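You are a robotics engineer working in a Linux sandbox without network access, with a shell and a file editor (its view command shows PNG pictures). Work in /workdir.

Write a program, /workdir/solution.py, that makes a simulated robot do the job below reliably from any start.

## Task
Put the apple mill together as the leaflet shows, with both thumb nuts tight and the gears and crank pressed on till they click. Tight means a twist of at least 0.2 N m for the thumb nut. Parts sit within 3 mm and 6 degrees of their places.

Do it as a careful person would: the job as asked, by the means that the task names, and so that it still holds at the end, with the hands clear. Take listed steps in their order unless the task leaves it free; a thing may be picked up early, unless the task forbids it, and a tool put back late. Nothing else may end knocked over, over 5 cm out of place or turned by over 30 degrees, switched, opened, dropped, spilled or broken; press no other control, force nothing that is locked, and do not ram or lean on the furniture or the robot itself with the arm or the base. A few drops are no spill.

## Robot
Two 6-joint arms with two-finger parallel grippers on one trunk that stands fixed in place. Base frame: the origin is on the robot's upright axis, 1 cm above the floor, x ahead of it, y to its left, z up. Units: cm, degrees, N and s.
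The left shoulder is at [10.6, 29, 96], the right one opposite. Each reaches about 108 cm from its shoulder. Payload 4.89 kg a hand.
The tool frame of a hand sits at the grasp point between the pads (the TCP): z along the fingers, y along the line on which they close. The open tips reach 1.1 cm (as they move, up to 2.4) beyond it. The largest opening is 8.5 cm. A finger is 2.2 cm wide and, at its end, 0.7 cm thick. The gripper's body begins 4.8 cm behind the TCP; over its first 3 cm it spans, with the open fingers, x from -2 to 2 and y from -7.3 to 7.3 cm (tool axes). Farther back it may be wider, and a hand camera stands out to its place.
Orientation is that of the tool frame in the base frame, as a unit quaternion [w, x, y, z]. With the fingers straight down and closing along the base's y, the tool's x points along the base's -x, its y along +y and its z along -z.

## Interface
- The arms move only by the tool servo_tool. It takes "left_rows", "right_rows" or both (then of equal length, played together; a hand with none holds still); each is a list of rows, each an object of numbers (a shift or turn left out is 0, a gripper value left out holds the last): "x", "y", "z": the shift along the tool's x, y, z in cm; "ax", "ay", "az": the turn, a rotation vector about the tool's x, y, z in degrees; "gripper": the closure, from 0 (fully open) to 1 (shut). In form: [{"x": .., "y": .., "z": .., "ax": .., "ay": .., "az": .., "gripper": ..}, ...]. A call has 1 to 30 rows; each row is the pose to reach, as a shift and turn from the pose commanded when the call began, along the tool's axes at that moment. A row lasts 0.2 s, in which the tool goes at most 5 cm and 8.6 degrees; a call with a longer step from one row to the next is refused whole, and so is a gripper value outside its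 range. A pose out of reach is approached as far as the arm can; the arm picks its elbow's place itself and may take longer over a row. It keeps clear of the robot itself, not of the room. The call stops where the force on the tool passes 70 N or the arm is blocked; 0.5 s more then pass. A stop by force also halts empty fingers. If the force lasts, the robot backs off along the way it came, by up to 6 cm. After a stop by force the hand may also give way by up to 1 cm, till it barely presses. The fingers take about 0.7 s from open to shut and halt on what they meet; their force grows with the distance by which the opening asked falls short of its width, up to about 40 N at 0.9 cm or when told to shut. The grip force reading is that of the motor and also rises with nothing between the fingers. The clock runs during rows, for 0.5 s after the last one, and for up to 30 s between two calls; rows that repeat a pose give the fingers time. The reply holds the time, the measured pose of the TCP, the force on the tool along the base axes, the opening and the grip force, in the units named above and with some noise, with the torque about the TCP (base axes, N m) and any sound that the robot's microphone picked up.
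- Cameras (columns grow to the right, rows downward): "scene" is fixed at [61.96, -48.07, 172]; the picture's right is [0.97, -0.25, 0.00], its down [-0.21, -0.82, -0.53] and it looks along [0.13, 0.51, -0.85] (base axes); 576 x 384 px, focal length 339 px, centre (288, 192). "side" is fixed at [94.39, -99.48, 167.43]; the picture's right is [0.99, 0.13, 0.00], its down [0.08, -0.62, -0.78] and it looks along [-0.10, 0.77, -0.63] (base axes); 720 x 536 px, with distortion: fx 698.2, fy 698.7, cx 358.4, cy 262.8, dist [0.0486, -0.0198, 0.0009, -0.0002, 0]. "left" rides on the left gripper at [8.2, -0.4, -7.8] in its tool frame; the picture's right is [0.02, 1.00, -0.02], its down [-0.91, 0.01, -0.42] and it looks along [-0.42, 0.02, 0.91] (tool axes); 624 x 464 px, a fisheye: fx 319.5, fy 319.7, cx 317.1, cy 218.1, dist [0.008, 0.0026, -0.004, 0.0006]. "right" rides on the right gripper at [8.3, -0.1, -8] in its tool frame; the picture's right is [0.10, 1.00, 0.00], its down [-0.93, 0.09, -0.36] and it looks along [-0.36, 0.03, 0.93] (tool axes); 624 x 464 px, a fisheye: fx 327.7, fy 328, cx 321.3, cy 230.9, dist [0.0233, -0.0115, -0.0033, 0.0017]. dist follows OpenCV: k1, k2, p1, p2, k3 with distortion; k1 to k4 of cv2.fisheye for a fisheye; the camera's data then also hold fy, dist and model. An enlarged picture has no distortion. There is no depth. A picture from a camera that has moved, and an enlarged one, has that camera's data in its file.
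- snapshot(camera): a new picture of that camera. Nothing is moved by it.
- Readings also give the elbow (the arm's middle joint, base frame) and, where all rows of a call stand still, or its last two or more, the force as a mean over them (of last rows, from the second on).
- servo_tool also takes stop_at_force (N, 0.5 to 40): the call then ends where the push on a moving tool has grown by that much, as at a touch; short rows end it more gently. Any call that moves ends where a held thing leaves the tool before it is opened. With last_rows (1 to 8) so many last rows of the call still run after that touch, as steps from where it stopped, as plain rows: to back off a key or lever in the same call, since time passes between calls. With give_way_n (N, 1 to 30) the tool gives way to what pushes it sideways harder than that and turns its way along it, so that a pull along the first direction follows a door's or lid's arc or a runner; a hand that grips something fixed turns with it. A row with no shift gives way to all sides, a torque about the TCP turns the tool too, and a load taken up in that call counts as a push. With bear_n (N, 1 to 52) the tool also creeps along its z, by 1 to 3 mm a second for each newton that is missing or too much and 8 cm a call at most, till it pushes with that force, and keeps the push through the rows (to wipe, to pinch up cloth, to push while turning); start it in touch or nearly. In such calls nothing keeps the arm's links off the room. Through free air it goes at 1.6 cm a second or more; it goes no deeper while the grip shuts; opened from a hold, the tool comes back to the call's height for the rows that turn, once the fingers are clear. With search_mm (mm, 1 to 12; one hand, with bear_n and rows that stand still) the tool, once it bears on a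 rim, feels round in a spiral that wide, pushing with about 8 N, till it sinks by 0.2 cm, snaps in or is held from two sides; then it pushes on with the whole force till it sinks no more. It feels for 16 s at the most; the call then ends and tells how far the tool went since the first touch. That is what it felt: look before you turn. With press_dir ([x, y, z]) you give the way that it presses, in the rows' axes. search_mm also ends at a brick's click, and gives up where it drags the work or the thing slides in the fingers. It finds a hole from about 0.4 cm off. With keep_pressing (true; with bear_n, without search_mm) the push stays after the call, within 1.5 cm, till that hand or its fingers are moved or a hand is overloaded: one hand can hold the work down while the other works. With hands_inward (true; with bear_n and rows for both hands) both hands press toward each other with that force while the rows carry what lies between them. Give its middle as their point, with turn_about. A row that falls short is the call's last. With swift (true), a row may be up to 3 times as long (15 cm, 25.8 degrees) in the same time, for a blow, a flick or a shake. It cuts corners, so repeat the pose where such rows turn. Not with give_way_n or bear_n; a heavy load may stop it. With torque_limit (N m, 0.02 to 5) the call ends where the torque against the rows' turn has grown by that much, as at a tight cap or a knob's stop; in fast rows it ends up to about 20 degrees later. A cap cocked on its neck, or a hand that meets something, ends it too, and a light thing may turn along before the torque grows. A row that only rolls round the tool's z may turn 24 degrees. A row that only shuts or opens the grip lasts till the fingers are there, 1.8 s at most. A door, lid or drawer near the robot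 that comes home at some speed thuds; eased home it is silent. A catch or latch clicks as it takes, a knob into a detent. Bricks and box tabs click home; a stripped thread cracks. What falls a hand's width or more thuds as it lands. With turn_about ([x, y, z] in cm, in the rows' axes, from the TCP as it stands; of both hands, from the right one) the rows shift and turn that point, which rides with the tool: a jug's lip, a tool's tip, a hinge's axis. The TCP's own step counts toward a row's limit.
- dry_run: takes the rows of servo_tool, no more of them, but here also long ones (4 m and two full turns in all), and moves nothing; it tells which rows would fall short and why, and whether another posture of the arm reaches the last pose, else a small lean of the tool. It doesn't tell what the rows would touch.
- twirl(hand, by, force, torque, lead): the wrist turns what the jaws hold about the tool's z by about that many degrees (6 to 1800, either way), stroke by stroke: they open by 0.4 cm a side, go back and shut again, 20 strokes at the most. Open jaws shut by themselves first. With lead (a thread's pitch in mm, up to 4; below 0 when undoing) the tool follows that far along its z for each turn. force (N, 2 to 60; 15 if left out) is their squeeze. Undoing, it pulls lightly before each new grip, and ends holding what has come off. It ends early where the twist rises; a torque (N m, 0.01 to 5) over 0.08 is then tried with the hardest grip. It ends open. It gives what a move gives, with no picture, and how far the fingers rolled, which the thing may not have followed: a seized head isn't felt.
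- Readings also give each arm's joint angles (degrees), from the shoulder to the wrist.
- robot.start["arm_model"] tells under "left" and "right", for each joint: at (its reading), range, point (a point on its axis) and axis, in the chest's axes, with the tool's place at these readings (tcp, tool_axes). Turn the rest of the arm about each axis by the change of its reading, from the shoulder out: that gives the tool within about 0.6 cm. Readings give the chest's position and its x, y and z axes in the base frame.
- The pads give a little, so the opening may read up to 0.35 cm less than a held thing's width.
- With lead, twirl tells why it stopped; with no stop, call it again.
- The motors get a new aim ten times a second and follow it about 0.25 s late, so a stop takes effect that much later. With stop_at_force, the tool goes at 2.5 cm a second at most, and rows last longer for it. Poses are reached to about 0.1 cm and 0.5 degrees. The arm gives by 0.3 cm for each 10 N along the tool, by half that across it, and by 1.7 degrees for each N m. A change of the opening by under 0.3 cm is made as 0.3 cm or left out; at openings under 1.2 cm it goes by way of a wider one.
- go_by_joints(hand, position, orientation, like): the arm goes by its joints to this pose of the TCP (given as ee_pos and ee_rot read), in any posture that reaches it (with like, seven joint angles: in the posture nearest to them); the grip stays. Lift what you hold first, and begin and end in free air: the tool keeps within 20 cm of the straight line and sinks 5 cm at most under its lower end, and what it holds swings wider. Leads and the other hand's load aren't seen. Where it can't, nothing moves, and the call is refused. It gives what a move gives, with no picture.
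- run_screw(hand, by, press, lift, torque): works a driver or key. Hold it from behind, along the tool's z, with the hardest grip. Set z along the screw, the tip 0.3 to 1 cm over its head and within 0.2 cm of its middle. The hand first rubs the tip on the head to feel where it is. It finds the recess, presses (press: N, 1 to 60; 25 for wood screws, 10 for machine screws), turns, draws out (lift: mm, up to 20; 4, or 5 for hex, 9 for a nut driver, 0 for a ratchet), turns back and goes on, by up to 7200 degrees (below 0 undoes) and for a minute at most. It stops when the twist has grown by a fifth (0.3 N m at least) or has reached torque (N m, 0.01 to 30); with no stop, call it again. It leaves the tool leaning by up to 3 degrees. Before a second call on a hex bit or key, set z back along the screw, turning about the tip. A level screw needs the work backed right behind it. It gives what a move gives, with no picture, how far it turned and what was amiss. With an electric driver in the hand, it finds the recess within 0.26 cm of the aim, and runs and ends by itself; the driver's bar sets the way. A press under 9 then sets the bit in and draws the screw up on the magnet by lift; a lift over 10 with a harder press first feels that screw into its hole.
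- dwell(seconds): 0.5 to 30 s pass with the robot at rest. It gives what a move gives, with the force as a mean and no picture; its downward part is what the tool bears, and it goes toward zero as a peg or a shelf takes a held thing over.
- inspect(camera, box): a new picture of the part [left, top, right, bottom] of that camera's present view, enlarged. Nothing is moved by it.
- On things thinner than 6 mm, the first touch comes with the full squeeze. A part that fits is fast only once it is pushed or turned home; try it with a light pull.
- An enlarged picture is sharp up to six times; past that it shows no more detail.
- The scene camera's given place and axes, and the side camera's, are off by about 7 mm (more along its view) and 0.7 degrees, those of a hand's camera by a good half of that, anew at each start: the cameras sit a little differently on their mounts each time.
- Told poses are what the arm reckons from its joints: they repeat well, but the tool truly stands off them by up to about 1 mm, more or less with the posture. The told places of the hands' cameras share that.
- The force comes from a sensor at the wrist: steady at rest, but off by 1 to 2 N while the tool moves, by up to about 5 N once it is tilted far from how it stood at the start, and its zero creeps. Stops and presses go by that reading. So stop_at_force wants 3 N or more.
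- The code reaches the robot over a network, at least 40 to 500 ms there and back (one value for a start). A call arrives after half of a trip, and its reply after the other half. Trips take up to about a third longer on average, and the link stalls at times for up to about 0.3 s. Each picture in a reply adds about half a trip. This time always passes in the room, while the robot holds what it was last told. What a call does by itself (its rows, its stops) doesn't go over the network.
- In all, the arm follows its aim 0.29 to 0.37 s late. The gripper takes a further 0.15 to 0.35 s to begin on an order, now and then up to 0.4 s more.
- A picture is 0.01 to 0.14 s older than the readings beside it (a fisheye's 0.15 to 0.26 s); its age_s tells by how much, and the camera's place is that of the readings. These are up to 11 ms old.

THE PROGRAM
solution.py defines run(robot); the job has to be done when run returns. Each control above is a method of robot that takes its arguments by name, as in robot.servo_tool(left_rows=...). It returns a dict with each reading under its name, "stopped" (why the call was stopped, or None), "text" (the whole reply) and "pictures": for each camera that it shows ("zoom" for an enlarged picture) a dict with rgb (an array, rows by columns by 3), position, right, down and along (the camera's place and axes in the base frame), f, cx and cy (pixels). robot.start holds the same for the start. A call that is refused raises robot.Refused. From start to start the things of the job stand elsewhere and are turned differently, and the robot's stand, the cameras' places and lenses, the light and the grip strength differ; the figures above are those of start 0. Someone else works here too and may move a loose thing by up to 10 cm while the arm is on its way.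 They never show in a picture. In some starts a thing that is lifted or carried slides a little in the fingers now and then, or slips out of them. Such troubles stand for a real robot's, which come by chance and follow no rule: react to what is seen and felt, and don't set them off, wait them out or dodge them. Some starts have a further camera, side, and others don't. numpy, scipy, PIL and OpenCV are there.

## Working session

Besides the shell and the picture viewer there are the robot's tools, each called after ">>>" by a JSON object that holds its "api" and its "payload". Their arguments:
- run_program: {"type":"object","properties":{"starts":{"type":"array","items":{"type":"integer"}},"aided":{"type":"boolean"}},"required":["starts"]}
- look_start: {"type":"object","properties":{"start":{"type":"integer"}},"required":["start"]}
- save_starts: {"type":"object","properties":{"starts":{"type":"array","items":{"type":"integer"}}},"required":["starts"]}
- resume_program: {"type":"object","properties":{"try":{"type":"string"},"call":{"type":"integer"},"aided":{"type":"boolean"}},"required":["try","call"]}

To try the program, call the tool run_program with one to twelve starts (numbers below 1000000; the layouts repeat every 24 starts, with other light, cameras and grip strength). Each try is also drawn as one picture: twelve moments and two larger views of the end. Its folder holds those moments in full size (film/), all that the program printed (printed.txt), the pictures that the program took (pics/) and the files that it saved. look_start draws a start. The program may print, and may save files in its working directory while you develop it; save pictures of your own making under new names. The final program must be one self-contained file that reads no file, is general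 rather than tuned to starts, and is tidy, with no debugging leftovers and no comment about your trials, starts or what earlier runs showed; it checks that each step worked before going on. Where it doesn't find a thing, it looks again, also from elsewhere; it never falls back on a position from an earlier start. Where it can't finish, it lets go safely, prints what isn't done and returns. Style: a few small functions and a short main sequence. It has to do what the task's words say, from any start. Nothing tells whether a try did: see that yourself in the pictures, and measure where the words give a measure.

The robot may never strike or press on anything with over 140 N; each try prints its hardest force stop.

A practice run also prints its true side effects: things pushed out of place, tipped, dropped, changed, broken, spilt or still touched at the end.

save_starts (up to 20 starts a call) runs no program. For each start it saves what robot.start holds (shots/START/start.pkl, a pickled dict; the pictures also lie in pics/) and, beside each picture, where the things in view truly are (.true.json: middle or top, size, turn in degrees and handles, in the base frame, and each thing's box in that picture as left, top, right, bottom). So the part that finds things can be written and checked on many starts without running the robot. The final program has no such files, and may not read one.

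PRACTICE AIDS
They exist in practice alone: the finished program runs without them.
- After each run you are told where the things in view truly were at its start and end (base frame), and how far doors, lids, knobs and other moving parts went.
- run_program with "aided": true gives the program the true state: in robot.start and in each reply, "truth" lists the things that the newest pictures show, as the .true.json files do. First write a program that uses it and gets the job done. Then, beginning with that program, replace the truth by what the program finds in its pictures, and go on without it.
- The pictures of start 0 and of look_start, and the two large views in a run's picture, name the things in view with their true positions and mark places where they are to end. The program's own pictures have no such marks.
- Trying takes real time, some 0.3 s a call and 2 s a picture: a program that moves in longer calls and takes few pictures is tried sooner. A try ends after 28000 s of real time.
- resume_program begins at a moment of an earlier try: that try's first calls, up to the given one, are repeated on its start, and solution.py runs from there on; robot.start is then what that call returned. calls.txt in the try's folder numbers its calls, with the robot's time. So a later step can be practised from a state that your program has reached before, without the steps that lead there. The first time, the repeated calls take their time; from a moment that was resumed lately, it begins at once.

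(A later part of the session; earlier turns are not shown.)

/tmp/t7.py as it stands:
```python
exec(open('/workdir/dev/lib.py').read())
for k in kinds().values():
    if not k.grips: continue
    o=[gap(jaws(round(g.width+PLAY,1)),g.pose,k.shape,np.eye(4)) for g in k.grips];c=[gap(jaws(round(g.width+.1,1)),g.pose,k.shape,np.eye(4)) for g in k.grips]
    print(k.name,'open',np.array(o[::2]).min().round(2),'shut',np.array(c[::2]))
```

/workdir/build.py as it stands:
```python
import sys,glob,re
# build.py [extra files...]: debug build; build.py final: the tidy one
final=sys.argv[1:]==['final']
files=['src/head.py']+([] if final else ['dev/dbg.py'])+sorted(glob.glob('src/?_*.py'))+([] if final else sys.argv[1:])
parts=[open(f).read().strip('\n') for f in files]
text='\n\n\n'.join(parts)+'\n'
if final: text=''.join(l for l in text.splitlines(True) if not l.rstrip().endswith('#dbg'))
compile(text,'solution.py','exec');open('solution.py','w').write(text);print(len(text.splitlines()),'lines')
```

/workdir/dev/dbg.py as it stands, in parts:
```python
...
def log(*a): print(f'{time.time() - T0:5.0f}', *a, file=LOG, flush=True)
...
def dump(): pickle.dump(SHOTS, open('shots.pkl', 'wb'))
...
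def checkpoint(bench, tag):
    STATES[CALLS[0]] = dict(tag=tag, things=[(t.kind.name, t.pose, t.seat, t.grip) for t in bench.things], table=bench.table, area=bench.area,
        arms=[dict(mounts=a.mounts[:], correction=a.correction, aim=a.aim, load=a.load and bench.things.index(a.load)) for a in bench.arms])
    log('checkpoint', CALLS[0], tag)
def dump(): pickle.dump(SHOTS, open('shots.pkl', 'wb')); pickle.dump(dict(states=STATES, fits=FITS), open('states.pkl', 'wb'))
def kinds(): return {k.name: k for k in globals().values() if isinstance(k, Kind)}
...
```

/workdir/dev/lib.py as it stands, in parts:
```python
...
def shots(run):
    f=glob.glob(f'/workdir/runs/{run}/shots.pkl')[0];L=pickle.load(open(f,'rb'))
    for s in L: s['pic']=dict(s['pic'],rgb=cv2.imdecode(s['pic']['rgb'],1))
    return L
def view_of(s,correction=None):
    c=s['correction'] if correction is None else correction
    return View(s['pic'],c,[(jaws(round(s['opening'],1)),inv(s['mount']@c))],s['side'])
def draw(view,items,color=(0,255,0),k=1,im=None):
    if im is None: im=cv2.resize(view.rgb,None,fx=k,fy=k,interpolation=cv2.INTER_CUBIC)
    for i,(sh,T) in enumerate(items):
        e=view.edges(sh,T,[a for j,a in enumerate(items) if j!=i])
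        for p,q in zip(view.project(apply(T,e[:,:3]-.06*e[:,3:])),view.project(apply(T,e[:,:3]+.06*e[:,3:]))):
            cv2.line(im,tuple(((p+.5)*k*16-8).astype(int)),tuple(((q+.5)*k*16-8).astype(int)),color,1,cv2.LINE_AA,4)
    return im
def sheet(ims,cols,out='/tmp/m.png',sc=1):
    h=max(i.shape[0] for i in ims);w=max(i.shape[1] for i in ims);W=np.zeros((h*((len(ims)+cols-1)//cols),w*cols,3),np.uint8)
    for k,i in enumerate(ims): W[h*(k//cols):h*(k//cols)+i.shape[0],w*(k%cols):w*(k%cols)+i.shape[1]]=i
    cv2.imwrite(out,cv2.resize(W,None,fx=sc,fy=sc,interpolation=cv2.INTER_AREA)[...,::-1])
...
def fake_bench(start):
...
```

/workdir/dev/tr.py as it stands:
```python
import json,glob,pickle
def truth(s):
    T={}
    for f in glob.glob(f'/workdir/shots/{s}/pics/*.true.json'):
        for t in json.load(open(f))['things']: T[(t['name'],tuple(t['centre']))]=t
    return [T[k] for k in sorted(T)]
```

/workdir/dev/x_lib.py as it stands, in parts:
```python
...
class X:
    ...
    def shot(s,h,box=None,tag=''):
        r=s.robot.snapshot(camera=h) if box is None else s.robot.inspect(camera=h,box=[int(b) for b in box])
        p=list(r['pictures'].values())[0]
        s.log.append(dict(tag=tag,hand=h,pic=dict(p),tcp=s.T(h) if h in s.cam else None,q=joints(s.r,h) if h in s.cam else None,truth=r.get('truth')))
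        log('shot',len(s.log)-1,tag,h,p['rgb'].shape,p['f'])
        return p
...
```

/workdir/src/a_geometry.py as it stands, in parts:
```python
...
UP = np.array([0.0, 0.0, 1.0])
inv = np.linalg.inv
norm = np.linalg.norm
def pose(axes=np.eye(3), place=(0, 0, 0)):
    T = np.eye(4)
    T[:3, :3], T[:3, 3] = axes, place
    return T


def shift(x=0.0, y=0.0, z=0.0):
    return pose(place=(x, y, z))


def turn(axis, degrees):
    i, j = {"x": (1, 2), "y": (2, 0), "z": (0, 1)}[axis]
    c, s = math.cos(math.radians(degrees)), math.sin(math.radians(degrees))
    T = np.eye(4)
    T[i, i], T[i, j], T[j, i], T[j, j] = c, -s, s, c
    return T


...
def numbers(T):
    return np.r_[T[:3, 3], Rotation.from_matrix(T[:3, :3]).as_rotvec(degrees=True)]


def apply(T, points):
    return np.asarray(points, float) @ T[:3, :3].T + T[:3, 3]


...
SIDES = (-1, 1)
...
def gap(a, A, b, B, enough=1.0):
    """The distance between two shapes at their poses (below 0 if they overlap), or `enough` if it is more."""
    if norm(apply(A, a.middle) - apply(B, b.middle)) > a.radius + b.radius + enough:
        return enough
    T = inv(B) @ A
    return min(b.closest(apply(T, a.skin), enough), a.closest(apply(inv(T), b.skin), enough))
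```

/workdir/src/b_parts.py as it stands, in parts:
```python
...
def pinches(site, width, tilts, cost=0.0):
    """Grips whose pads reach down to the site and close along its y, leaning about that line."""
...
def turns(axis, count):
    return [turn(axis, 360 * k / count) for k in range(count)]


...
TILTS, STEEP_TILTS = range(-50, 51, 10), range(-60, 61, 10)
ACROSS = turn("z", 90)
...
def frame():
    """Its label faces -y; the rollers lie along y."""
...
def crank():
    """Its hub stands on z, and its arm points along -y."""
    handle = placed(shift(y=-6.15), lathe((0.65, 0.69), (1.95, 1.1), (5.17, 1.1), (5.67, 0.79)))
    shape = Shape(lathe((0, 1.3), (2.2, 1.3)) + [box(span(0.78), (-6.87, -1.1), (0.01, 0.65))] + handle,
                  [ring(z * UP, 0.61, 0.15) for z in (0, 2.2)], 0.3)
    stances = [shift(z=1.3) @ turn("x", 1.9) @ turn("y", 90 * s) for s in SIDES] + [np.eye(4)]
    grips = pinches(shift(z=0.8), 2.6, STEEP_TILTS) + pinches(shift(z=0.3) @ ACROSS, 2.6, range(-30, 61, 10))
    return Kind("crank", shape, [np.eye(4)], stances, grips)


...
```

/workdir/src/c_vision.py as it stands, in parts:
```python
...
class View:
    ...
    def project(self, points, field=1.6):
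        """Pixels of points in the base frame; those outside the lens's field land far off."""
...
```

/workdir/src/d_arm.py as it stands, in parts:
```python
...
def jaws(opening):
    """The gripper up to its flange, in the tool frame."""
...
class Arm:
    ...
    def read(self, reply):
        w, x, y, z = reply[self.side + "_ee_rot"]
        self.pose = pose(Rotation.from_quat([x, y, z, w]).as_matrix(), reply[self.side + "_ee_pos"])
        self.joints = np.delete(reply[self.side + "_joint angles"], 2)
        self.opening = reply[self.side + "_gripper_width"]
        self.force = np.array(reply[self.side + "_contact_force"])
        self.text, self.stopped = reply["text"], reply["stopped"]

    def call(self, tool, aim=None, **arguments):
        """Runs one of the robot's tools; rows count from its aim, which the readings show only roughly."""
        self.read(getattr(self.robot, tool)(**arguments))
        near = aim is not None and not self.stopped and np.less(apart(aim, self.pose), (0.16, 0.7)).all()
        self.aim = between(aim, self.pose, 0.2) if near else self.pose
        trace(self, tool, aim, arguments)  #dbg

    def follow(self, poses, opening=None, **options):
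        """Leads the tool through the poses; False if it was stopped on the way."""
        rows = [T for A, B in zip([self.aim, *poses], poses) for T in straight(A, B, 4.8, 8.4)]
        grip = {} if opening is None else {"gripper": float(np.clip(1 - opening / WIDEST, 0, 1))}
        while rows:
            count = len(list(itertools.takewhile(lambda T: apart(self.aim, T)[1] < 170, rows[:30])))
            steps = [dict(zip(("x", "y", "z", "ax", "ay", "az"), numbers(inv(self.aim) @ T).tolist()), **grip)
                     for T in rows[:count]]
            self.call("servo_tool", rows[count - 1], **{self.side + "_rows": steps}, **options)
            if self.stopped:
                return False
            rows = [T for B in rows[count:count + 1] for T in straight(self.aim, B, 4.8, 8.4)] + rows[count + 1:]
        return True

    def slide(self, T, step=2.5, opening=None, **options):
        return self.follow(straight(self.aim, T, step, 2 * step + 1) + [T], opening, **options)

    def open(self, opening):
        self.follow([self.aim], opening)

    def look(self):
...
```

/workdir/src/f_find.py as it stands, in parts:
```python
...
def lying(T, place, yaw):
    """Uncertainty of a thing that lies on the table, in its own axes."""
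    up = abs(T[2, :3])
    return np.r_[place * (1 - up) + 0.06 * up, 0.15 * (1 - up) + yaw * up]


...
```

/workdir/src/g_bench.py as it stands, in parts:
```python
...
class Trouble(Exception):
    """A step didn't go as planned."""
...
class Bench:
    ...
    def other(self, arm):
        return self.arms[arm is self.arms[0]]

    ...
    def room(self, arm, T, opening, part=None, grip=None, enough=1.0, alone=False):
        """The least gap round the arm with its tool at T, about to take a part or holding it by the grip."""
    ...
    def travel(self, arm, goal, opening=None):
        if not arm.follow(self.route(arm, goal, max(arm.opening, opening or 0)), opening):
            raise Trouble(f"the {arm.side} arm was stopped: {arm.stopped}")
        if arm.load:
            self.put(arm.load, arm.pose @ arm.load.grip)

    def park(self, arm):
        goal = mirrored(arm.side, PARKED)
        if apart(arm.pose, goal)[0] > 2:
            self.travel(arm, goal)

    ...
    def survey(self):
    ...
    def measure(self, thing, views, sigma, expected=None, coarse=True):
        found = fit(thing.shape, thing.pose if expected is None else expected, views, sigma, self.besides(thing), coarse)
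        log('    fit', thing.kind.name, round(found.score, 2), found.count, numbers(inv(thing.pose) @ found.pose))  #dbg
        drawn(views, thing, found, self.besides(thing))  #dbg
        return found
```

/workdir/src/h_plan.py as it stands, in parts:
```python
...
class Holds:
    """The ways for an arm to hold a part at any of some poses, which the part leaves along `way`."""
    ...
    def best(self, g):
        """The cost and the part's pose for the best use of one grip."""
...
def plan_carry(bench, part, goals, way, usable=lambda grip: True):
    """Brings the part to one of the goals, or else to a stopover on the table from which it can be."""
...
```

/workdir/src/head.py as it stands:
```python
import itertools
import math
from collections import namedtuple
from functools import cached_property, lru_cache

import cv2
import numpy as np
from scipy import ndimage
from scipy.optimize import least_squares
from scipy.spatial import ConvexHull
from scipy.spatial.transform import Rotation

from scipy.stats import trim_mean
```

```bash
cd /workdir && cat > /tmp/t9.py <<'E'
exec(open('/workdir/dev/lib.py').read())
b=fake_bench(3);F=b.frame.pose;part=b.all(CRANK)[0];print(part.pose)
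def on_shaft(x,y): return shift(x,y,AXLE_HEIGHT)@turn('x',90)
b.all(LARGE_GEAR)[0].pose=F@on_shaft(AXLE,-8.15);b.all(SMALL_GEAR)[0].pose=F@on_shaft(-AXLE,-8.15);b.all(LONG_ROLLER)[0].pose=F@shift(AXLE,0,AXLE_HEIGHT)
for arm in b.arms:
    h=Holds(b,arm,part,[part.pose],3*UP,PLAY);print(arm.side,'take',h.bounds.min(1),np.array([h.best(g)[0] for g in range(len(CRANK.grips))]))
    h=Holds(b,arm,part,[F@on_shaft(AXLE,-10.95)@T for T in turns('z',24)],F[:3,:3]@(0,-5.5,0),RELEASE);print(arm.side,'put',h.bounds.min(1),np.array([h.best(g)[0] for g in range(len(CRANK.grips))]))
E
python3 /tmp/t9.py
```

```text
[[  0.02  -0.59   0.81  62.26]
 [  0.03  -0.81  -0.59 -18.74]
 [  1.     0.03   0.    74.4 ]
 [  0.     0.     0.     1.  ]]
left take [inf inf inf inf inf inf inf inf inf inf inf inf inf inf inf inf inf inf inf inf inf inf inf inf inf inf inf inf inf inf inf inf inf inf inf inf inf inf inf inf inf inf inf inf inf inf] [inf inf inf inf inf inf inf inf inf inf inf inf inf inf inf inf inf inf inf inf inf inf inf inf inf inf inf inf inf inf inf inf inf inf inf inf inf inf inf inf inf inf inf inf inf inf]
left put [1.   1.   1.78 1.78 2.98 2.98 4.67 4.67 6.91 6.91  inf  inf  inf  inf  inf  inf 6.91 6.91 4.67 4.67 2.98 2.98 1.78 1.78 1.   1.   4.7  4.7  6.97 6.97  inf  inf  inf  inf  inf  inf 6.97 6.97 4.7
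 4.7  2.99 2.99 1.78 1.78 1.   1.  ] [2.22 2.22 2.74 2.74 3.93 3.93 5.67  inf 7.53  inf  inf  inf  inf  inf  inf  inf  inf 7.53  inf 5.67 3.93 3.93 2.74 2.74 2.22 2.22 6.73  inf 8.95  inf  inf  inf  inf  inf  inf  inf  inf 8.95  inf
 6.73 4.95 4.95 3.74 3.74 2.96 2.96]
right take [ inf  inf  inf  inf  inf  inf  inf  inf  inf  inf  inf  inf  inf  inf  inf  inf  inf 6.07 6.2  4.   4.24 2.78 2.67 1.78 1.48 1.    inf  inf  inf  inf  inf  inf  inf  inf  inf  inf  inf  inf  inf
  inf  inf  inf  inf  inf  inf  inf] [inf inf inf inf inf inf inf inf inf inf inf inf inf inf inf inf inf inf inf inf inf inf inf inf inf inf inf inf inf inf inf inf inf inf inf inf inf inf inf inf inf inf inf inf inf inf]
right put [inf inf inf inf inf inf inf inf inf inf inf inf inf inf inf inf inf inf inf inf inf inf inf inf inf inf inf inf inf inf inf inf inf inf inf inf inf inf inf inf inf inf inf inf inf inf] [inf inf inf inf inf inf inf inf inf inf inf inf inf inf inf inf inf inf inf inf inf inf inf inf inf inf inf inf inf inf inf inf inf inf inf inf inf inf inf inf inf inf inf inf inf inf]
```

```bash
cd /workdir && python3 - <<'E'
p='src/b_parts.py';s=open(p).read()
s=s.replace("""    grips = pinches(shift(z=0.8), 2.6, STEEP_TILTS) + pinches(shift(z=0.3) @ ACROSS, 2.6, range(-30, 61, 10))
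""","""    grips = [g for tilt in range(-90, 91, 15) for g in pinches(shift(-0.4 * np.sign(tilt), 0, 0.8), 2.6, [tilt])]
    grips += pinches(shift(z=0.3) @ ACROSS, 2.6, range(-30, 61, 15))
""")
open(p,'w').write(s)
E
python3 /tmp/t9.py | grep -A3 "right take"; python3 /tmp/t7.py | grep crank
```

```text
right take [ inf  inf  inf  inf  inf  inf  inf  inf  inf  inf  inf  inf  inf  inf  inf  inf 6.2  4.   3.41 2.25 1.48 1.   0.36 0.25 0.   0.    inf  inf  inf  inf  inf  inf  inf  inf  inf  inf  inf  inf  inf
  inf] [inf inf inf inf inf inf inf inf inf inf inf inf inf inf inf inf inf inf inf inf inf inf inf inf inf inf inf inf inf inf inf inf inf inf inf inf inf inf inf inf]
right put [inf inf inf inf inf inf inf inf inf inf inf inf inf inf inf inf inf inf inf inf inf inf inf inf inf inf inf inf inf inf inf inf inf inf inf inf inf inf inf inf] [inf inf inf inf inf inf inf inf inf inf inf inf inf inf inf inf inf inf inf inf inf inf inf inf inf inf inf inf inf inf inf inf inf inf inf inf inf inf inf inf]
crank open 0.15 shut [0.05 0.05 0.05 0.05 0.05 0.05 0.05 0.05 0.05 0.05 0.05 0.05 0.05 0.05 0.05 0.05 0.05 0.05 0.05 0.05]
```

```bash
cd /workdir && cat >> /tmp/t9.py <<'E'
arm=b.arms[1]
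for g in CRANK.grips[16:26]:
    T=part.pose@g.pose;print(T[:3,2],apply(T,jaws(2.6).corners)[:,2].min()-b.table,b.room(arm,T,2.6,part,alone=True),b.room(arm,T,4.2,part,alone=True),gap(arm.housing,T,part.shape,part.pose))
print([(t.kind.name,t.pose[:2,3]) for t in b.things])
E
python3 /tmp/t9.py | tail -11
```

```text
[-0.71  0.5  -0.5 ] -0.7054915319060342 -1.0 -1.0 1.0
[-0.71  0.5  -0.5 ] -0.7054915319060342 -1.0 -1.0 1.0
[-0.59  0.4  -0.71] -0.7225278574048843 -1.0 -1.0 1.0
[-0.59  0.4  -0.71] -0.7225278574048843 -1.0 -1.0 1.0
[-0.42  0.27 -0.87] -0.6336085187877671 -1.0 -1.0 1.0
[-0.42  0.27 -0.87] -0.6336085187877671 -1.0 -1.0 1.0
[-0.23  0.13 -0.97] -0.46976721156909207 -1.0 -1.0 1.0
[-0.23  0.13 -0.97] -0.46976721156909207 -1.0 -1.0 1.0
[-0.02 -0.03 -1.  ] -0.26714343960911435 -1.0 -1.0 1.0
[-0.02 -0.03 -1.  ] -0.26714343960911435 -1.0 -1.0 1.0
[('bearing bar', array([80.7, -7.3])), ('bearing bar', array([ 85.3, -13.2])), ('crank', array([ 62.26, -18.74])), ('finger guard', array([57.8, 75.5])), ('hopper', array([75.7, 65.7])), ('large gear', array([68.45, 32.59])), ('long roller', array([69.86, 24.57])), ('frame', array([72.72, 25.07])), ('pulp dish', array([78.3, 46.9])), ('roller rest', array([84.8,  6. ])), ('scraper board', array([52.9, 46.8])), ('scraper board', array([60.4, 56.5])), ('short roller', array([83.03, 10.22])), ('small gear', array([74.16, 33.6 ])), ('thumb nut', array([56. , 23.1])), ('thumb nut', array([ 60.5, -11.7]))]
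```

```bash
cd /workdir && sed -i 's/shift(-0.4 \* np.sign(tilt), 0, 0.8)/shift(0.5 * np.sign(tilt), 0, 0.8)/' src/b_parts.py && python3 /tmp/t9.py | tail -11 | head -10;  python3 /tmp/t7.py | grep crank
```

```text
[-0.71  0.5  -0.5 ] 0.19401366244154872 -1.0 -1.0 1.0
[-0.71  0.5  -0.5 ] 0.19401366244154872 1.0 1.0 1.0
[-0.59  0.4  -0.71] 0.17697733694269857 1.0 1.0 1.0
[-0.59  0.4  -0.71] 0.17697733694269857 1.0 1.0 1.0
[-0.42  0.27 -0.87] 0.2658966755598158 1.0 1.0 1.0
[-0.42  0.27 -0.87] 0.2658966755598158 1.0 1.0 1.0
[-0.23  0.13 -0.97] 0.42973798277849085 1.0 1.0 1.0
[-0.23  0.13 -0.97] 0.42973798277849085 1.0 1.0 1.0
[-0.02 -0.03 -1.  ] 0.6323617547384686 1.0 1.0 1.0
[-0.02 -0.03 -1.  ] 0.6323617547384686 1.0 1.0 1.0
crank open 0.15 shut [0.05 0.05 0.05 0.05 0.05 0.05 0.05 0.05 0.05 0.05 0.05 0.05 0.05 0.05 0.05 0.05 0.05 0.05 0.05 0.05]
```

```bash
cd /workdir && cat > src/i_steps.py <<'E'
# ---------------------------------------------------------------- taking and seating parts

OUT = np.array([0.0, -1.0, 0.0])

# Where a part may go on the frame, and the way in: it is well clear at `entry` and about to touch at `hover`.
Seat = namedtuple("Seat", "poses way entry hover")


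def pinched(grip, place, angle):
    """Uncertainty of a held thing, in its own axes: it can only slide along the pads."""
    closing = abs(grip[1, :3])
    return np.r_[place * (1 - closing) + 0.05 * closing, 0.6 * (1 - closing) + angle * closing]


def take(bench, part, plan):
    arm, grip = plan.arm, plan.grip
    bench.park(bench.other(arm))
    bench.put(part, plan.start)
    bench.travel(arm, part.pose @ grip.pose @ shift(z=-BACK), grip.width + PLAY)
    found = bench.measure(part, [arm.look()], lying(part.pose, 0.3, 15 / part.shape.radius))
    if found.score < SEEN:
        raise Trouble(f"the {part.kind.name} is not where it was")
    bench.put(part, found.pose)
    T = part.pose @ grip.pose
    arm.slide(T @ shift(z=-4.5))
    if not arm.slide(T, 0.5, stop_at_force=6):
        raise Trouble(f"the fingers met something at the {part.kind.name}")
    arm.open(0)
    if abs(arm.opening - grip.width + 0.1) > 0.45:
        raise Trouble(f"the fingers missed the {part.kind.name}")
    arm.load, part.grip, part.seat = part, inv(grip.pose), None
    arm.slide(shift(z=3) @ arm.aim, 1.0)
    bench.put(part, arm.pose @ part.grip)


def sight(bench, arm, slack):
    """Measures the frame and the held part in one picture."""
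    part, view = arm.load, arm.look()
    bench.put(part, arm.pose @ part.grip)
    found = bench.measure(part, [view], pinched(part.grip, 0.15 * slack, 1.2 * slack), coarse=slack > 1)
    if found.score > SEEN:
        bench.put(part, found.pose)
        part.grip = inv(arm.pose) @ part.pose
    found = bench.measure(bench.frame, [view], (0.1 * slack, 0.1 * slack, 0.08, 0.2, 0.2, 0.3 * slack), coarse=slack > 1)
    if found.score < SEEN:
        raise Trouble("the frame is not where it was")
    bench.put(bench.frame, found.pose)


def let_go(bench, arm, width):
    arm.open(width + RELEASE)
    part, arm.load = arm.load, None
    bench.put(part, arm.pose @ part.grip)
    arm.slide(arm.aim @ shift(z=-BACK))


def set_down(bench, part, plan):
    arm, T = plan.arm, plan.end @ inv(part.grip)
    bench.travel(arm, shift(z=3) @ T)
    arm.slide(shift(z=0.5) @ T, 1.0)
    arm.slide(shift(z=-0.3) @ T, 0.1, stop_at_force=3)
    let_go(bench, arm, plan.grip.width)


def fetch(bench, part, seat):
    """Gets the part into a hand that can bring it to the seat."""
    while True:
        F = bench.frame.pose
        upright = (lambda grip: grip.pose[2, 2] < -0.999) if part.kind is NUT else (lambda grip: True)
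        plan = plan_carry(bench, part, [F @ S for S in seat.poses], F[:3, :3] @ seat.way * seat.entry, upright)
        take(bench, part, plan)
        if plan.direct:
            return plan, inv(F) @ plan.end
        set_down(bench, part, plan)


def offer(bench, arm, seat, S):
    """Brings the held part just in front of its seat."""
    def tool(distance):
        return bench.frame.pose @ shift(*seat.way * distance) @ S @ inv(arm.load.grip)

    bench.travel(arm, tool(seat.entry))
    sight(bench, arm, 2)
    arm.slide(tool(seat.hover), 1.5)
    for _ in range(3):
        sight(bench, arm, 1)
        off = numbers(inv(bench.frame.pose @ shift(*seat.way * seat.hover) @ S) @ arm.load.pose)
        log('    hover off', off)  #dbg
        if norm(off[:3]) < 0.09 and norm(off[3:]) < 0.5:
            break
        arm.slide(tool(seat.hover))
    return tool


def height(bench, arm, seat, S):
    return (inv(bench.frame.pose) @ arm.pose @ arm.load.grip - S)[:3, 3] @ seat.way


def check(bench, arm, part, S):
    view = arm.look()
    found = bench.measure(bench.frame, [view], (0.2, 0.2, 0.08, 0.2, 0.2, 0.6))
    part.seat = S
    bench.put(bench.frame, found.pose)
    found = bench.measure(part, [view], (0.15, 0.15, 0.15, 1.5, 1.5, 1.5))
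    log('   seated', part.kind.name, round(found.score, 2), numbers(inv(part.pose) @ found.pose))  #dbg


def mount(bench, part, seat):
    plan, S = fetch(bench, part, seat)
    arm = plan.arm
    tool = offer(bench, arm, seat, S)
    checkpoint(bench, 'hover ' + part.kind.name)  #dbg
    arm.slide(tool(-0.3), 0.2, stop_at_force=6)
    log('    height', height(bench, arm, seat, S))  #dbg
    if height(bench, arm, seat, S) > 0.2:
        arm.call("servo_tool", None, **{arm.side + "_rows": [{}] * 3}, bear_n=10, search_mm=3, press_dir=(arm.pose[:3, :3].T @ bench.frame.pose[:3, :3] @ -seat.way).tolist())
        log('    height', height(bench, arm, seat, S))  #dbg
        if height(bench, arm, seat, S) > 0.2:
            arm.look()
            raise Trouble("stuck")
    let_go(bench, arm, plan.grip.width)
    check(bench, arm, part, S)
    checkpoint(bench, 'done ' + part.kind.name)  #dbg
E
cat > dev/run_a.py <<'E'
import traceback
def loose(b,k): return min((p for p in b.all(k) if p.seat is None),key=lambda p:norm((p.pose-b.frame.pose)[:3,3]))
def run(robot):
    try:
        b=Bench(robot);b.survey();checkpoint(b,'survey')
        mount(b,loose(b,DISH),Seat([shift(z=1.45)],UP,13,1.2))
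        mount(b,loose(b,SHORT_ROLLER),Seat([shift(-AXLE,0,AXLE_HEIGHT)],UP,5.5,1.8))
        mount(b,loose(b,LONG_ROLLER),Seat([shift(AXLE,0,AXLE_HEIGHT)],UP,5.5,1.8))
        for s in SIDES: mount(b,loose(b,BOARD),Seat([shift(s*6.6,0,8.05)],UP,7.1,4.5))
        for s in SIDES: mount(b,loose(b,BAR),Seat([shift(0,s*WALL,WALL_TOP)],UP,5.2,2.55))
    except Exception: log(traceback.format_exc())
    dump()
E
python3 build.py dev/run_a.py
```

```text
1334 lines
```

>>> {"api": "run_program", "payload": {"starts": [3], "aided": true}}

```text
start 3: the program ran to its end; ended at 216 s after 98 calls; force stops 0; side effects: ac side1 is still touched; picture: runs/014_start3/film.png
truly, at the start (base frame, cm): mill frame middle [72.5, 26.3, 80.3], turned -170.0 degrees; pulp dish middle [78.3, 46.9, 75.4], turned 82.0 degrees; long roller middle [85.0, 1.3, 77.1], turned -67.0 degrees; short roller middle [82.5, 10.0, 77.1], turned -67.0 degrees; scraper board middle [52.9, 46.8, 77.5], turned -61.0 degrees; bearing bar middle [80.7, -7.3, 73.7], turned 11.0 degrees; scraper board middle [60.4, 56.5, 77.5], turned -89.0 degrees; bearing bar middle [85.3, -13.2, 73.7], turned 17.0 degrees; hopper middle [75.7, 65.7, 77.4], turned 174.0 degrees; finger guard middle [57.8, 75.5, 74.2], turned 121.0 degrees; large gear middle [78.8, -25.5, 74.5], turned -175.0 degrees; small gear middle [64.4, 4.7, 74.5], turned 107.0 degrees; crank middle [66.3, -18.0, 74.3], turned 144.0 degrees; thumb nut middle [56.0, 23.1, 74.1], turned 127.0 degrees; thumb nut middle [60.5, -11.7, 74.1], turned 161.0 degrees; roller rest middle [84.8, 6.0, 75.2], turned -67.0 degrees
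truly, at the end (base frame, cm): mill frame middle [72.5, 26.4, 80.3], turned -170.0 degrees; pulp dish middle [72.8, 25.2, 76.8], turned -170.0 degrees; long roller middle [69.5, 26.3, 84.6], turned -170.0 degrees; short roller middle [75.5, 26.2, 84.6], turned -170.0 degrees; scraper board middle [79.2, 26.4, 85.5], turned -169.0 degrees; bearing bar middle [80.7, -7.3, 73.7], turned 11.0 degrees; scraper board middle [60.4, 56.5, 80.5], turned -89.0 degrees; bearing bar middle [85.3, -13.2, 73.7], turned 17.0 degrees; hopper middle [75.7, 65.7, 77.4], turned 174.0 degrees; finger guard middle [57.8, 75.5, 74.2], turned 121.0 degrees; large gear middle [78.8, -25.5, 74.5], turned -175.0 degrees; small gear middle [64.4, 4.7, 74.5], turned 107.0 degrees; crank middle [66.3, -18.0, 74.3], turned 144.0 degrees; thumb nut middle [56.0, 23.1, 74.1], turned 127.0 degrees; thumb nut middle [60.5, -11.7, 74.1], turned 161.0 degrees; windfall apple middle [95.4, 75.2, 76.5], turned -85.0 degrees
```

```bash
cd /workdir && grep -v "found" runs/014_start3/log.txt | cut -c1-230 | sed -n '30,200p'
```

```text
   60   #30 l shot 14
   62   #31 l  15  at [ 68.    20.01 109.01] err [-0.    0.01 -0.01 -0.02  0.06 -0.05] F [ 0.7 -0.7 -0.4] w 8.5 
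   63   #32 l shot 15
   65   #33 l  14  at [ 45.01  57.95 112.07] err [-0.01 -0.05 -0.07  0.   -0.11 -0.  ] F [ 0.7 -0.2  0.7] w 8.5 
   67 calibration 3310 2625 [451  97 190 318 254 492 404 450 351 453 227 343 645 575] [(array([ 0.24, -0.36,  0.77, -0.3 , -0.11, -0.37]), array([0.02, 0.01, 0.03, 0.02, 0.02, 0.01])), (array([-0.34,  0.27, -0.6 , -0.15,  0.11,  0
   81 rollers [[[np.float64(-1.8), np.float64(88.9)], [np.float64(8.5), np.float64(9.4)]], [[np.float64(5.9), np.float64(60.6)], [np.float64(2.5), np.float64(78.3)]]]
   81 checkpoint 33 survey
   81 plan pulp dish left 0.0 direct grip [  5.61  -0.     4.68   0.    -0.   -90.  ] tool z [ 0. -0. -1.] [-0. -0. -1.]
   93   #34 l  17  at [79.08 52.36 86.94] err [-0.02  0.07 -0.01 -0.23  0.25 -0.15] F [-0.2  0.1  0.1] w 1.83 
   95   #35 l shot 16
   95     fit pulp dish 0.65 311 [ 0.08 -0.1  -0.07  0.01 -0.01  0.11]
   96   #36 l  3  at [79.09 52.37 82.36] err [ 0.06  0.    0.01 -0.22  0.25 -0.04] F [0.  0.4 0.9] w 1.83 
   97   #37 l  10 {'stop_at_force': 6} at [79.15 52.42 77.85] err [ 0.    0.06  0.02  0.1  -0.12 -0.04] F [0.  0.1 0.9] w 1.83 
   99   #38 l  1  at [79.15 52.42 77.94] err [ 0.    0.05 -0.07  0.07 -0.21 -0.03] F [ 0.3 -0.2  0.7] w 0.27 
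  100   #39 l  4  at [79.14 52.36 80.93] err [ 0.   -0.02 -0.05 -0.05 -0.05 -0.03] F [ 0.2  0.  -1.7] w 0.27 
  106   #40 l  23  at [67.2  24.02 92.33] err [-0.04  0.01 -0.03  0.11 -0.1  -0.1 ] F [ 0.1  0.  -0.8] w 0.27 
  108   #41 l shot 17
  108     fit pulp dish 0.47 250 [ 0.02 -0.14 -0.1  -0.9   0.03 -0.  ]
  108     fit frame 0.76 511 [-0.   -0.09 -0.   -0.02  0.12  0.13]
  110   #42 l  9  at [67.24 24.02 80.58] err [-0.03 -0.02  0.01  0.09  0.01  0.04] F [ 0.   0.1 -1. ] w 0.27 
  111   #43 l shot 18
  111     fit pulp dish 0.37 123 [ 0.   -0.05 -0.01  0.43  0.01  0.14]
  111     fit frame 0.74 238 [ 0.01  0.04 -0.07  0.11 -0.06 -0.08]
  111     hover off [-0.03 -0.04  0.06 -0.1   0.11  0.01]
  111 checkpoint 43 hover pulp dish
  114   #44 l  9 {'stop_at_force': 6} at [67.22 23.97 79.64] err [ 0.01  0.01 -0.61  0.21  0.15  0.11] F [-0.3  0.3  1.6] w 0.27 stopped in row 8 (left hand): the force on the tool changed by as much as was asked; the commanded po
  114        > stopped in row 8 (left hand): the force on the tool changed by as much as was asked; the commanded pose now lies on the row's line, as far along as the tool got
  114     height 0.32657061997981884
  127   #45 l  3 {'bear_n': 10, 'search_mm': 3, 'press_dir': [-0.01817847805153447, 0.0031098860291664593, 0.999829921308927]} at [67.3  24.13 79.39] err  F [0.4 0.4 0.5] w 0.27 stopped in row 3 (left hand): it sank and bears agai
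  127        > the left tool went since the first touch: [0.09, 0.14, -0.2]
  127        > stopped in row 3 (left hand): it sank and bears again, or is held from two sides; the commanded pose is now the measured one
  127     height 0.037475803007607666
  129   #46 l  1  at [67.27 24.11 79.39] err [ 0.01  0.03 -0.    0.    0.    0.  ] F [-0.2  0.4  0.1] w 1.09 
  130   #47 l  5  at [67.35 23.94 88.36] err [0.04 0.01 0.03 0.   0.   0.  ] F [-0.1  0.1 -0.2] w 1.09 
  131   #48 l shot 19
  131     fit frame 0.75 636 [ 0.01 -0.06  0.02  0.   -0.   -0.18]
  131     fit pulp dish 0.61 282 [-0.01 -0.04 -0.01  0.3  -0.56 -0.02]
  131    seated pulp dish 0.61 [-0.01 -0.04 -0.01  0.3  -0.56 -0.02]
  131 checkpoint 48 done pulp dish
  132 plan short roller left 0.3 direct grip [-0.   -0.    0.98  0.   -0.   90.  ] tool z [-0. -0. -1.] [ 0. -0. -1.]
  135   #49 l  16  at [82.89 10.11 87.05] err [ 0.07 -0.03  0.07 -0.   -0.    0.09] F [-0.1  0.5  0.5] w 6.86 
  137   #50 l shot 20
  137     fit short roller 0.59 244 [ 0.04  0.06 -0.01  0.01 -0.    0.31]
  138   #51 l  3  at [82.99 10.13 82.57] err [ 0.03 -0.02  0.04 -0.14  0.09 -0.18] F [ 0.  -0.1  0.9] w 6.86 
  140   #52 l  10 {'stop_at_force': 6} at [83.03 10.14 78.09] err [-0.01 -0.02  0.02 -0.14  0.09 -0.18] F [-0.3  0.   0.6] w 6.86 
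  142   #53 l  1  at [83.03 10.14 78.1 ] err [-0.01 -0.02  0.01 -0.09 -0.04 -0.14] F [-0.7  1.   3.6] w 5.15 
  143   #54 l  4  at [82.97 10.13 81.06] err [ 0.05  0.    0.04 -0.09  0.08 -0.11] F [-0.2  0.4 -3.9] w 5.15 
  148   #55 l  22  at [75.62 25.71 91.05] err [ 0.04  0.1   0.02  0.22 -0.02  0.18] F [ 0.1  0.  -2.8] w 5.15 
  150   #56 l shot 21
  150     fit short roller 0.5 206 [-0.03  0.07  0.1   0.81  0.   -0.05]
  150     fit frame 0.78 535 [-0.05  0.12  0.02 -0.16 -0.09  0.01]
  152   #57 l  4  at [75.65 25.6  87.26] err [ 0.04  0.07  0.03 -0.1  -0.36  0.24] F [-0.4  0.6 -3.1] w 5.15 
  153   #58 l shot 22
  153     fit short roller 0.55 204 [-0.01  0.   -0.    0.26 -0.    0.09]
  153     fit frame 0.79 528 [ 0.02 -0.02 -0.02 -0.01 -0.01 -0.02]
  153     hover off [-0.08 -0.01 -0.02  0.68 -0.06 -0.14]
  154   #59 l  2  at [75.6  25.54 87.27] err [-0.03  0.03 -0.   -0.09  0.1   0.12] F [ 0.5  0.2 -3.5] w 5.15 
  155   #60 l shot 23
  155     fit short roller 0.55 207 [ 0.    0.01 -0.    0.24 -0.    0.03]
  155     fit frame 0.77 529 [ 0.    0.04  0.02  0.01 -0.01  0.  ]
  155     hover off [-0.    0.03 -0.03  0.22  0.   -0.1 ]
  155 checkpoint 60 hover short roller
  158   #61 l  12 {'stop_at_force': 6} at [75.65 25.54 85.61] err [ 0.01  0.08 -0.42 -0.11 -0.87  0.09] F [ 0.2 -0.1 -2.4] w 5.15 stopped in row 12 (left hand): the force on the tool changed by as much as was asked; the commanded 
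  158        > stopped in row 12 (left hand): the force on the tool changed by as much as was asked; the commanded pose now lies on the row's line, as far along as the tool got
  158     height 0.11854048910999104
  159   #62 l  1  at [75.65 25.55 85.62] err [ 0.01  0.   -0.01 -0.   -0.   -0.  ] F [-0.1  0.2  0.4] w 6.08 
  160   #63 l  5  at [75.6  25.43 94.62] err [-0.03 -0.06 -0.01 -0.   -0.   -0.  ] F [ 0.1  0.2 -0.1] w 6.08 
  161   #64 l shot 24
  161     fit frame 0.73 792 [-0.   -0.03  0.01  0.   -0.03 -0.02]
  161     fit short roller 0.56 239 [-0.01  0.03 -0.04  0.95  0.01 -0.64]
  161    seated short roller 0.56 [-0.01  0.03 -0.04  0.95  0.01 -0.64]
  161 checkpoint 64 done short roller
  162 plan long roller left 3.2 direct grip [-0.   -0.    0.98  0.   -0.   90.  ] tool z [ 0.05 -0.12 -0.99] [ 0.78  0.14 -0.61]
  166   #65 l  19  at [86.05  3.08 87.  ] err [-0.03 -0.01  0.04 -0.1  -0.08 -0.22] F [-0.1  1.   0.9] w 6.86 
  167   #66 l shot 25
  167     fit long roller 0.56 252 [ 0.06  0.03 -0.03  0.05  0.   -0.42]
  168   #67 l  3  at [86.35  2.49 82.54] err [-0.04 -0.02  0.02 -0.1   0.01 -0.06] F [0.1 0.4 1.3] w 6.86 
  169   #68 l  10 {'stop_at_force': 6} at [86.54  1.99 78.06] err [-0.01  0.03  0.03 -0.1   0.01 -0.06] F [-0.1 -0.1  1.1] w 6.86 
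  171   #69 l  1  at [86.54  2.   78.08] err [-0.01  0.03  0.   -0.08  0.01  0.07] F [-0.4  0.3  1.2] w 5.23 
  172   #70 l  4  at [86.56  1.97 81.02] err [-0.01 -0.    0.07 -0.06  0.   -0.06] F [ 0.1  0.2 -4.1] w 5.23 
  178   #71 l  27  at [69.16 24.31 90.7 ] err [-0.02 -0.01  0.01 -0.01  0.06  0.17] F [-0.5  0.2 -3.4] w 5.23 
  179   #72 l shot 26
  179     fit long roller 0.61 187 [-0.07  0.08 -0.03  0.    0.    0.29]
  180     fit frame 0.73 457 [-0.06  0.03  0.03  0.07 -0.01  0.05]
  181   #73 l  4  at [69.14 24.39 87.02] err [-0.    0.01 -0.01  0.06  0.06 -0.22] F [-0.5 -0.2 -3.3] w 5.23 
  182   #74 l shot 27
  182     fit long roller 0.64 188 [ 0.   -0.01  0.01  0.2  -0.   -0.04]
  182     fit frame 0.69 406 [-0.01  0.02 -0.01  0.04 -0.04 -0.02]
  182     hover off [-0.    0.03  0.05  0.18 -0.02  0.1 ]
  182 checkpoint 74 hover long roller
  185   #75 l  12 {'stop_at_force': 6} at [69.2  24.38 85.25] err [ 0.    0.3  -0.19 -0.23 -0.22 -0.14] F [-0.7 -0.3 -1.8] w 5.23 stopped in row 12 (left hand): the force on the tool changed by as much as was asked; the commanded 
  185        > stopped in row 12 (left hand): the force on the tool changed by as much as was asked; the commanded pose now lies on the row's line, as far along as the tool got
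  185     height 0.05973272113489969
  186   #76 l  1  at [69.2  24.38 85.25] err [ 0. -0.  0.  0.  0. -0.] F [-0.5 -0.2  0.9] w 6.16 
  187   #77 l  5  at [62.16 23.1  90.65] err [-0.01 -0.06  0.04  0.    0.   -0.  ] F [ 0.2 -0.3 -0.2] w 6.16 
  188   #78 l shot 28
  188     fit frame 0.69 838 [-0.02 -0.02  0.02 -0.04  0.19  0.04]
  188     fit long roller 0.67 228 [-0.01 -0.04  0.06  0.48 -0.03  0.06]
  188    seated long roller 0.67 [-0.01 -0.04  0.06  0.48 -0.03  0.06]
  188 checkpoint 78 done long roller
  188 plan scraper board left 1.1 direct grip [-0.   -0.    8.19  0.   -0.   90.  ] tool z [ 0. -0. -1.] [ 0. -0. -1.]
  192   #79 l  23  at [52.93 46.78 90.39] err [-0.01 -0.01  0.05 -0.17  0.07  0.22] F [0.2 0.3 1. ] w 2.57 
  194   #80 l shot 29
  194     fit scraper board 0.68 137 [-0.06  0.   -0.02 -0.01  0.01 -0.02]
  195   #81 l  3  at [52.85 46.86 85.87] err [ 0.03  0.05  0.06 -0.17  0.07  0.2 ] F [0.  0.  0.6] w 2.57 
  196   #82 l  10 {'stop_at_force': 6} at [52.9  46.86 81.42] err [-0.02  0.02  0.01 -0.17  0.07  0.2 ] F [0.5 0.  0.4] w 2.57 
  197   #83 l  1  at [52.89 46.86 81.42] err [-0.01  0.02  0.   -0.13  0.05  0.16] F [ 0.1 -0.2  0.8] w 1.01 
  198   #84 l  4  at [52.9  46.86 84.42] err [-0.01  0.01  0.   -0.11  0.04  0.13] F [-0.1  0.1 -1.9] w 1.01 
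  204   #85 l  23  at [79.37 26.24 96.66] err [ 0.06  0.07 -0.14 -0.19 -0.08 -0.2 ] F [ 0.2  0.  -0.3] w 1.01 
  205   #86 l shot 30
  205     fit scraper board 0.56 58 [-0.    0.05 -0.08 -0.06 -0.07 -0.09]
  205     fit frame 0.73 648 [ 0.08 -0.04 -0.01 -0.07 -0.03 -0.  ]
  206   #87 l  3  at [79.19 26.24 93.9 ] err [ 0.02 -0.02  0.08 -0.15 -0.09 -0.11] F [ 0.   0.  -0.6] w 1.01 
  207   #88 l shot 31
  207     fit scraper board 0.69 58 [-0.01  0.01 -0.02 -0.05 -0.07  0.06]
  207     fit frame 0.75 605 [ 0.01  0.   -0.   -0.   -0.03 -0.08]
  207     hover off [-0.   -0.   -0.08  0.07  0.03  0.29]
  207 checkpoint 88 hover scraper board
  214   #89 l  25 {'stop_at_force': 6} at [79.2  26.23 89.45] err [ 0.01  0.01 -0.26 -0.21  0.19 -0.25] F [-0.2 -0.3  1.2] w 1.01 stopped in row 25 (left hand): the force on the tool changed by as much as was asked; the commanded 
  214        > stopped in row 25 (left hand): the force on the tool changed by as much as was asked; the commanded pose now lies on the row's line, as far along as the tool got
  214     height -0.042790555312462786
  215   #90 l  1  at [79.2  26.23 89.45] err [ 0.  0.  0.  0.  0. -0.] F [ 0.4 -0.1  0.4] w 1.79 
  216   #91 l  5  at [79.17 26.24 98.43] err [ 0.04  0.03  0.02  0.    0.   -0.  ] F [ 0.5  0.3 -0.5] w 1.79 
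  217   #92 l shot 32
  217     fit frame 0.7 715 [ 0.03 -0.01  0.   -0.02  0.   -0.04]
  217     fit scraper board 0.6 159 [-0.03 -0.03 -0.03  0.16  0.22  0.21]
  217    seated scraper board 0.6 [-0.03 -0.03 -0.03  0.16  0.22  0.21]
  217 checkpoint 92 done scraper board
  217 plan scraper board left 1.2 direct grip [-0.   -0.    8.19  0.   -0.   90.  ] tool z [-0.  0. -1.] [-0.  0. -1.]
  220   #93 l  16  at [60.46 56.4  90.38] err [-0.02  0.02  0.03 -0.18  0.11 -0.01] F [ 0.7 -0.1  0.7] w 2.61 
  221   #94 l shot 33
  221     fit scraper board 0.71 137 [-0.07  0.01 -0.01 -0.01 -0.03 -0.05]
  222   #95 l  3  at [60.44 56.45 85.9 ] err [ 0.01 -0.   -0.   -0.21  0.1  -0.06] F [0.4 0.4 0.8] w 2.61 
  224   #96 l  11 {'stop_at_force': 6} at [60.42 56.44 81.41] err [ 0.03 -0.01 -0.01 -0.09  0.1  -0.06] F [0.6 0.5 0.4] w 2.61 
  225   #97 l  1  at [60.42 56.44 81.42] err [ 0.03 -0.01 -0.02 -0.08  0.08  0.07] F [0.5 0.4 0.6] w 1.01 
  227   #98 l  4  at [60.45 56.45 84.41] err [-0.01  0.   -0.01 -0.06  0.07 -0.06] F [ 0.2  0.1 -1.5] w 1.01 
  227 Traceback (most recent call last):
  File "solution.py", line 1331, in run
    for s in SIDES: mount(b,loose(b,BOARD),Seat([shift(s*6.6,0,8.05)],UP,7.1,4.5))
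                    ~~~~~^^^^^^^^^^^^^^^^^^^^^^^^^^^^^^^^^^^^^^^^^^^^^^^^^^^^^^^^^
  File "solution.py", line 1308, in mount
    tool = offer(bench, arm, seat, S)
  File "solution.py", line 1279, in offer
    bench.travel(arm, tool(seat.entry))
    ~~~~~~~~~~~~^^^^^^^^^^^^^^^^^^^^^^^
  File "solution.py", line 1038, in travel
    if not arm.follow(self.route(arm, goal, max(arm.opening, opening or 0)), opening):
                      ~~~~~~~~~~^^^^^^^^^^^^^^^^^^^^^^^^^^^^^^^^^^^^^^^^^^^
  File "solution.py", line 1035, in route
    raise Trouble(f"no free way for the {arm.side} arm")
<run_path>.Trouble: no free way for the left arm
```

```bash
cd /workdir && cat > dev/see.py <<'E'
# see.py run shot[:zoom]... : overlays of the fits made on those shots
exec(open('/workdir/dev/lib.py').read())
run=glob.glob(f'/workdir/runs/{sys.argv[1]}*')[0].split('/')[-1];L=shots(run);FT=pickle.load(open(f'/workdir/runs/{run}/states.pkl','rb'))['fits'];K=kinds();ims=[]
for a in sys.argv[2:]:
    raw=a.endswith('r');a=a.rstrip('r');n,k=(a.split(':')+['1'])[:2];n=int(n);k=float(k);v=view_of(L[n]);fs={f['name']:f for f in FT if f['shot']==n}
    items=[(K[f['name']].shape,f['pose']) for f in fs.values()]
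    im=draw(v,[] if raw else items,k=k)
    if k>1:
        small=min(items,key=lambda i:i[0].radius) if items else None
        c=v.project(apply(small[1],small[0].middle[None]))[0] if small else v.project(apply(L[n]['pose'],np.array([[0,0,2.]])))[0]
        x,y=np.clip(c*k-(312,232),0,np.array(im.shape[1::-1])-(624,464)).astype(int);im=im[y:y+464,x:x+624].copy()
    cv2.putText(im,str(n),(5,18),0,.6,(255,255,0),2);ims.append(im)
sheet(ims,min(len(ims),2 if len(ims)<5 else 3),sc=1 if len(ims)<5 else .8)
E
python3 dev/see.py 014 17:1.6 17:1.6r 18:1.6 30
```

```text
(no output)
```

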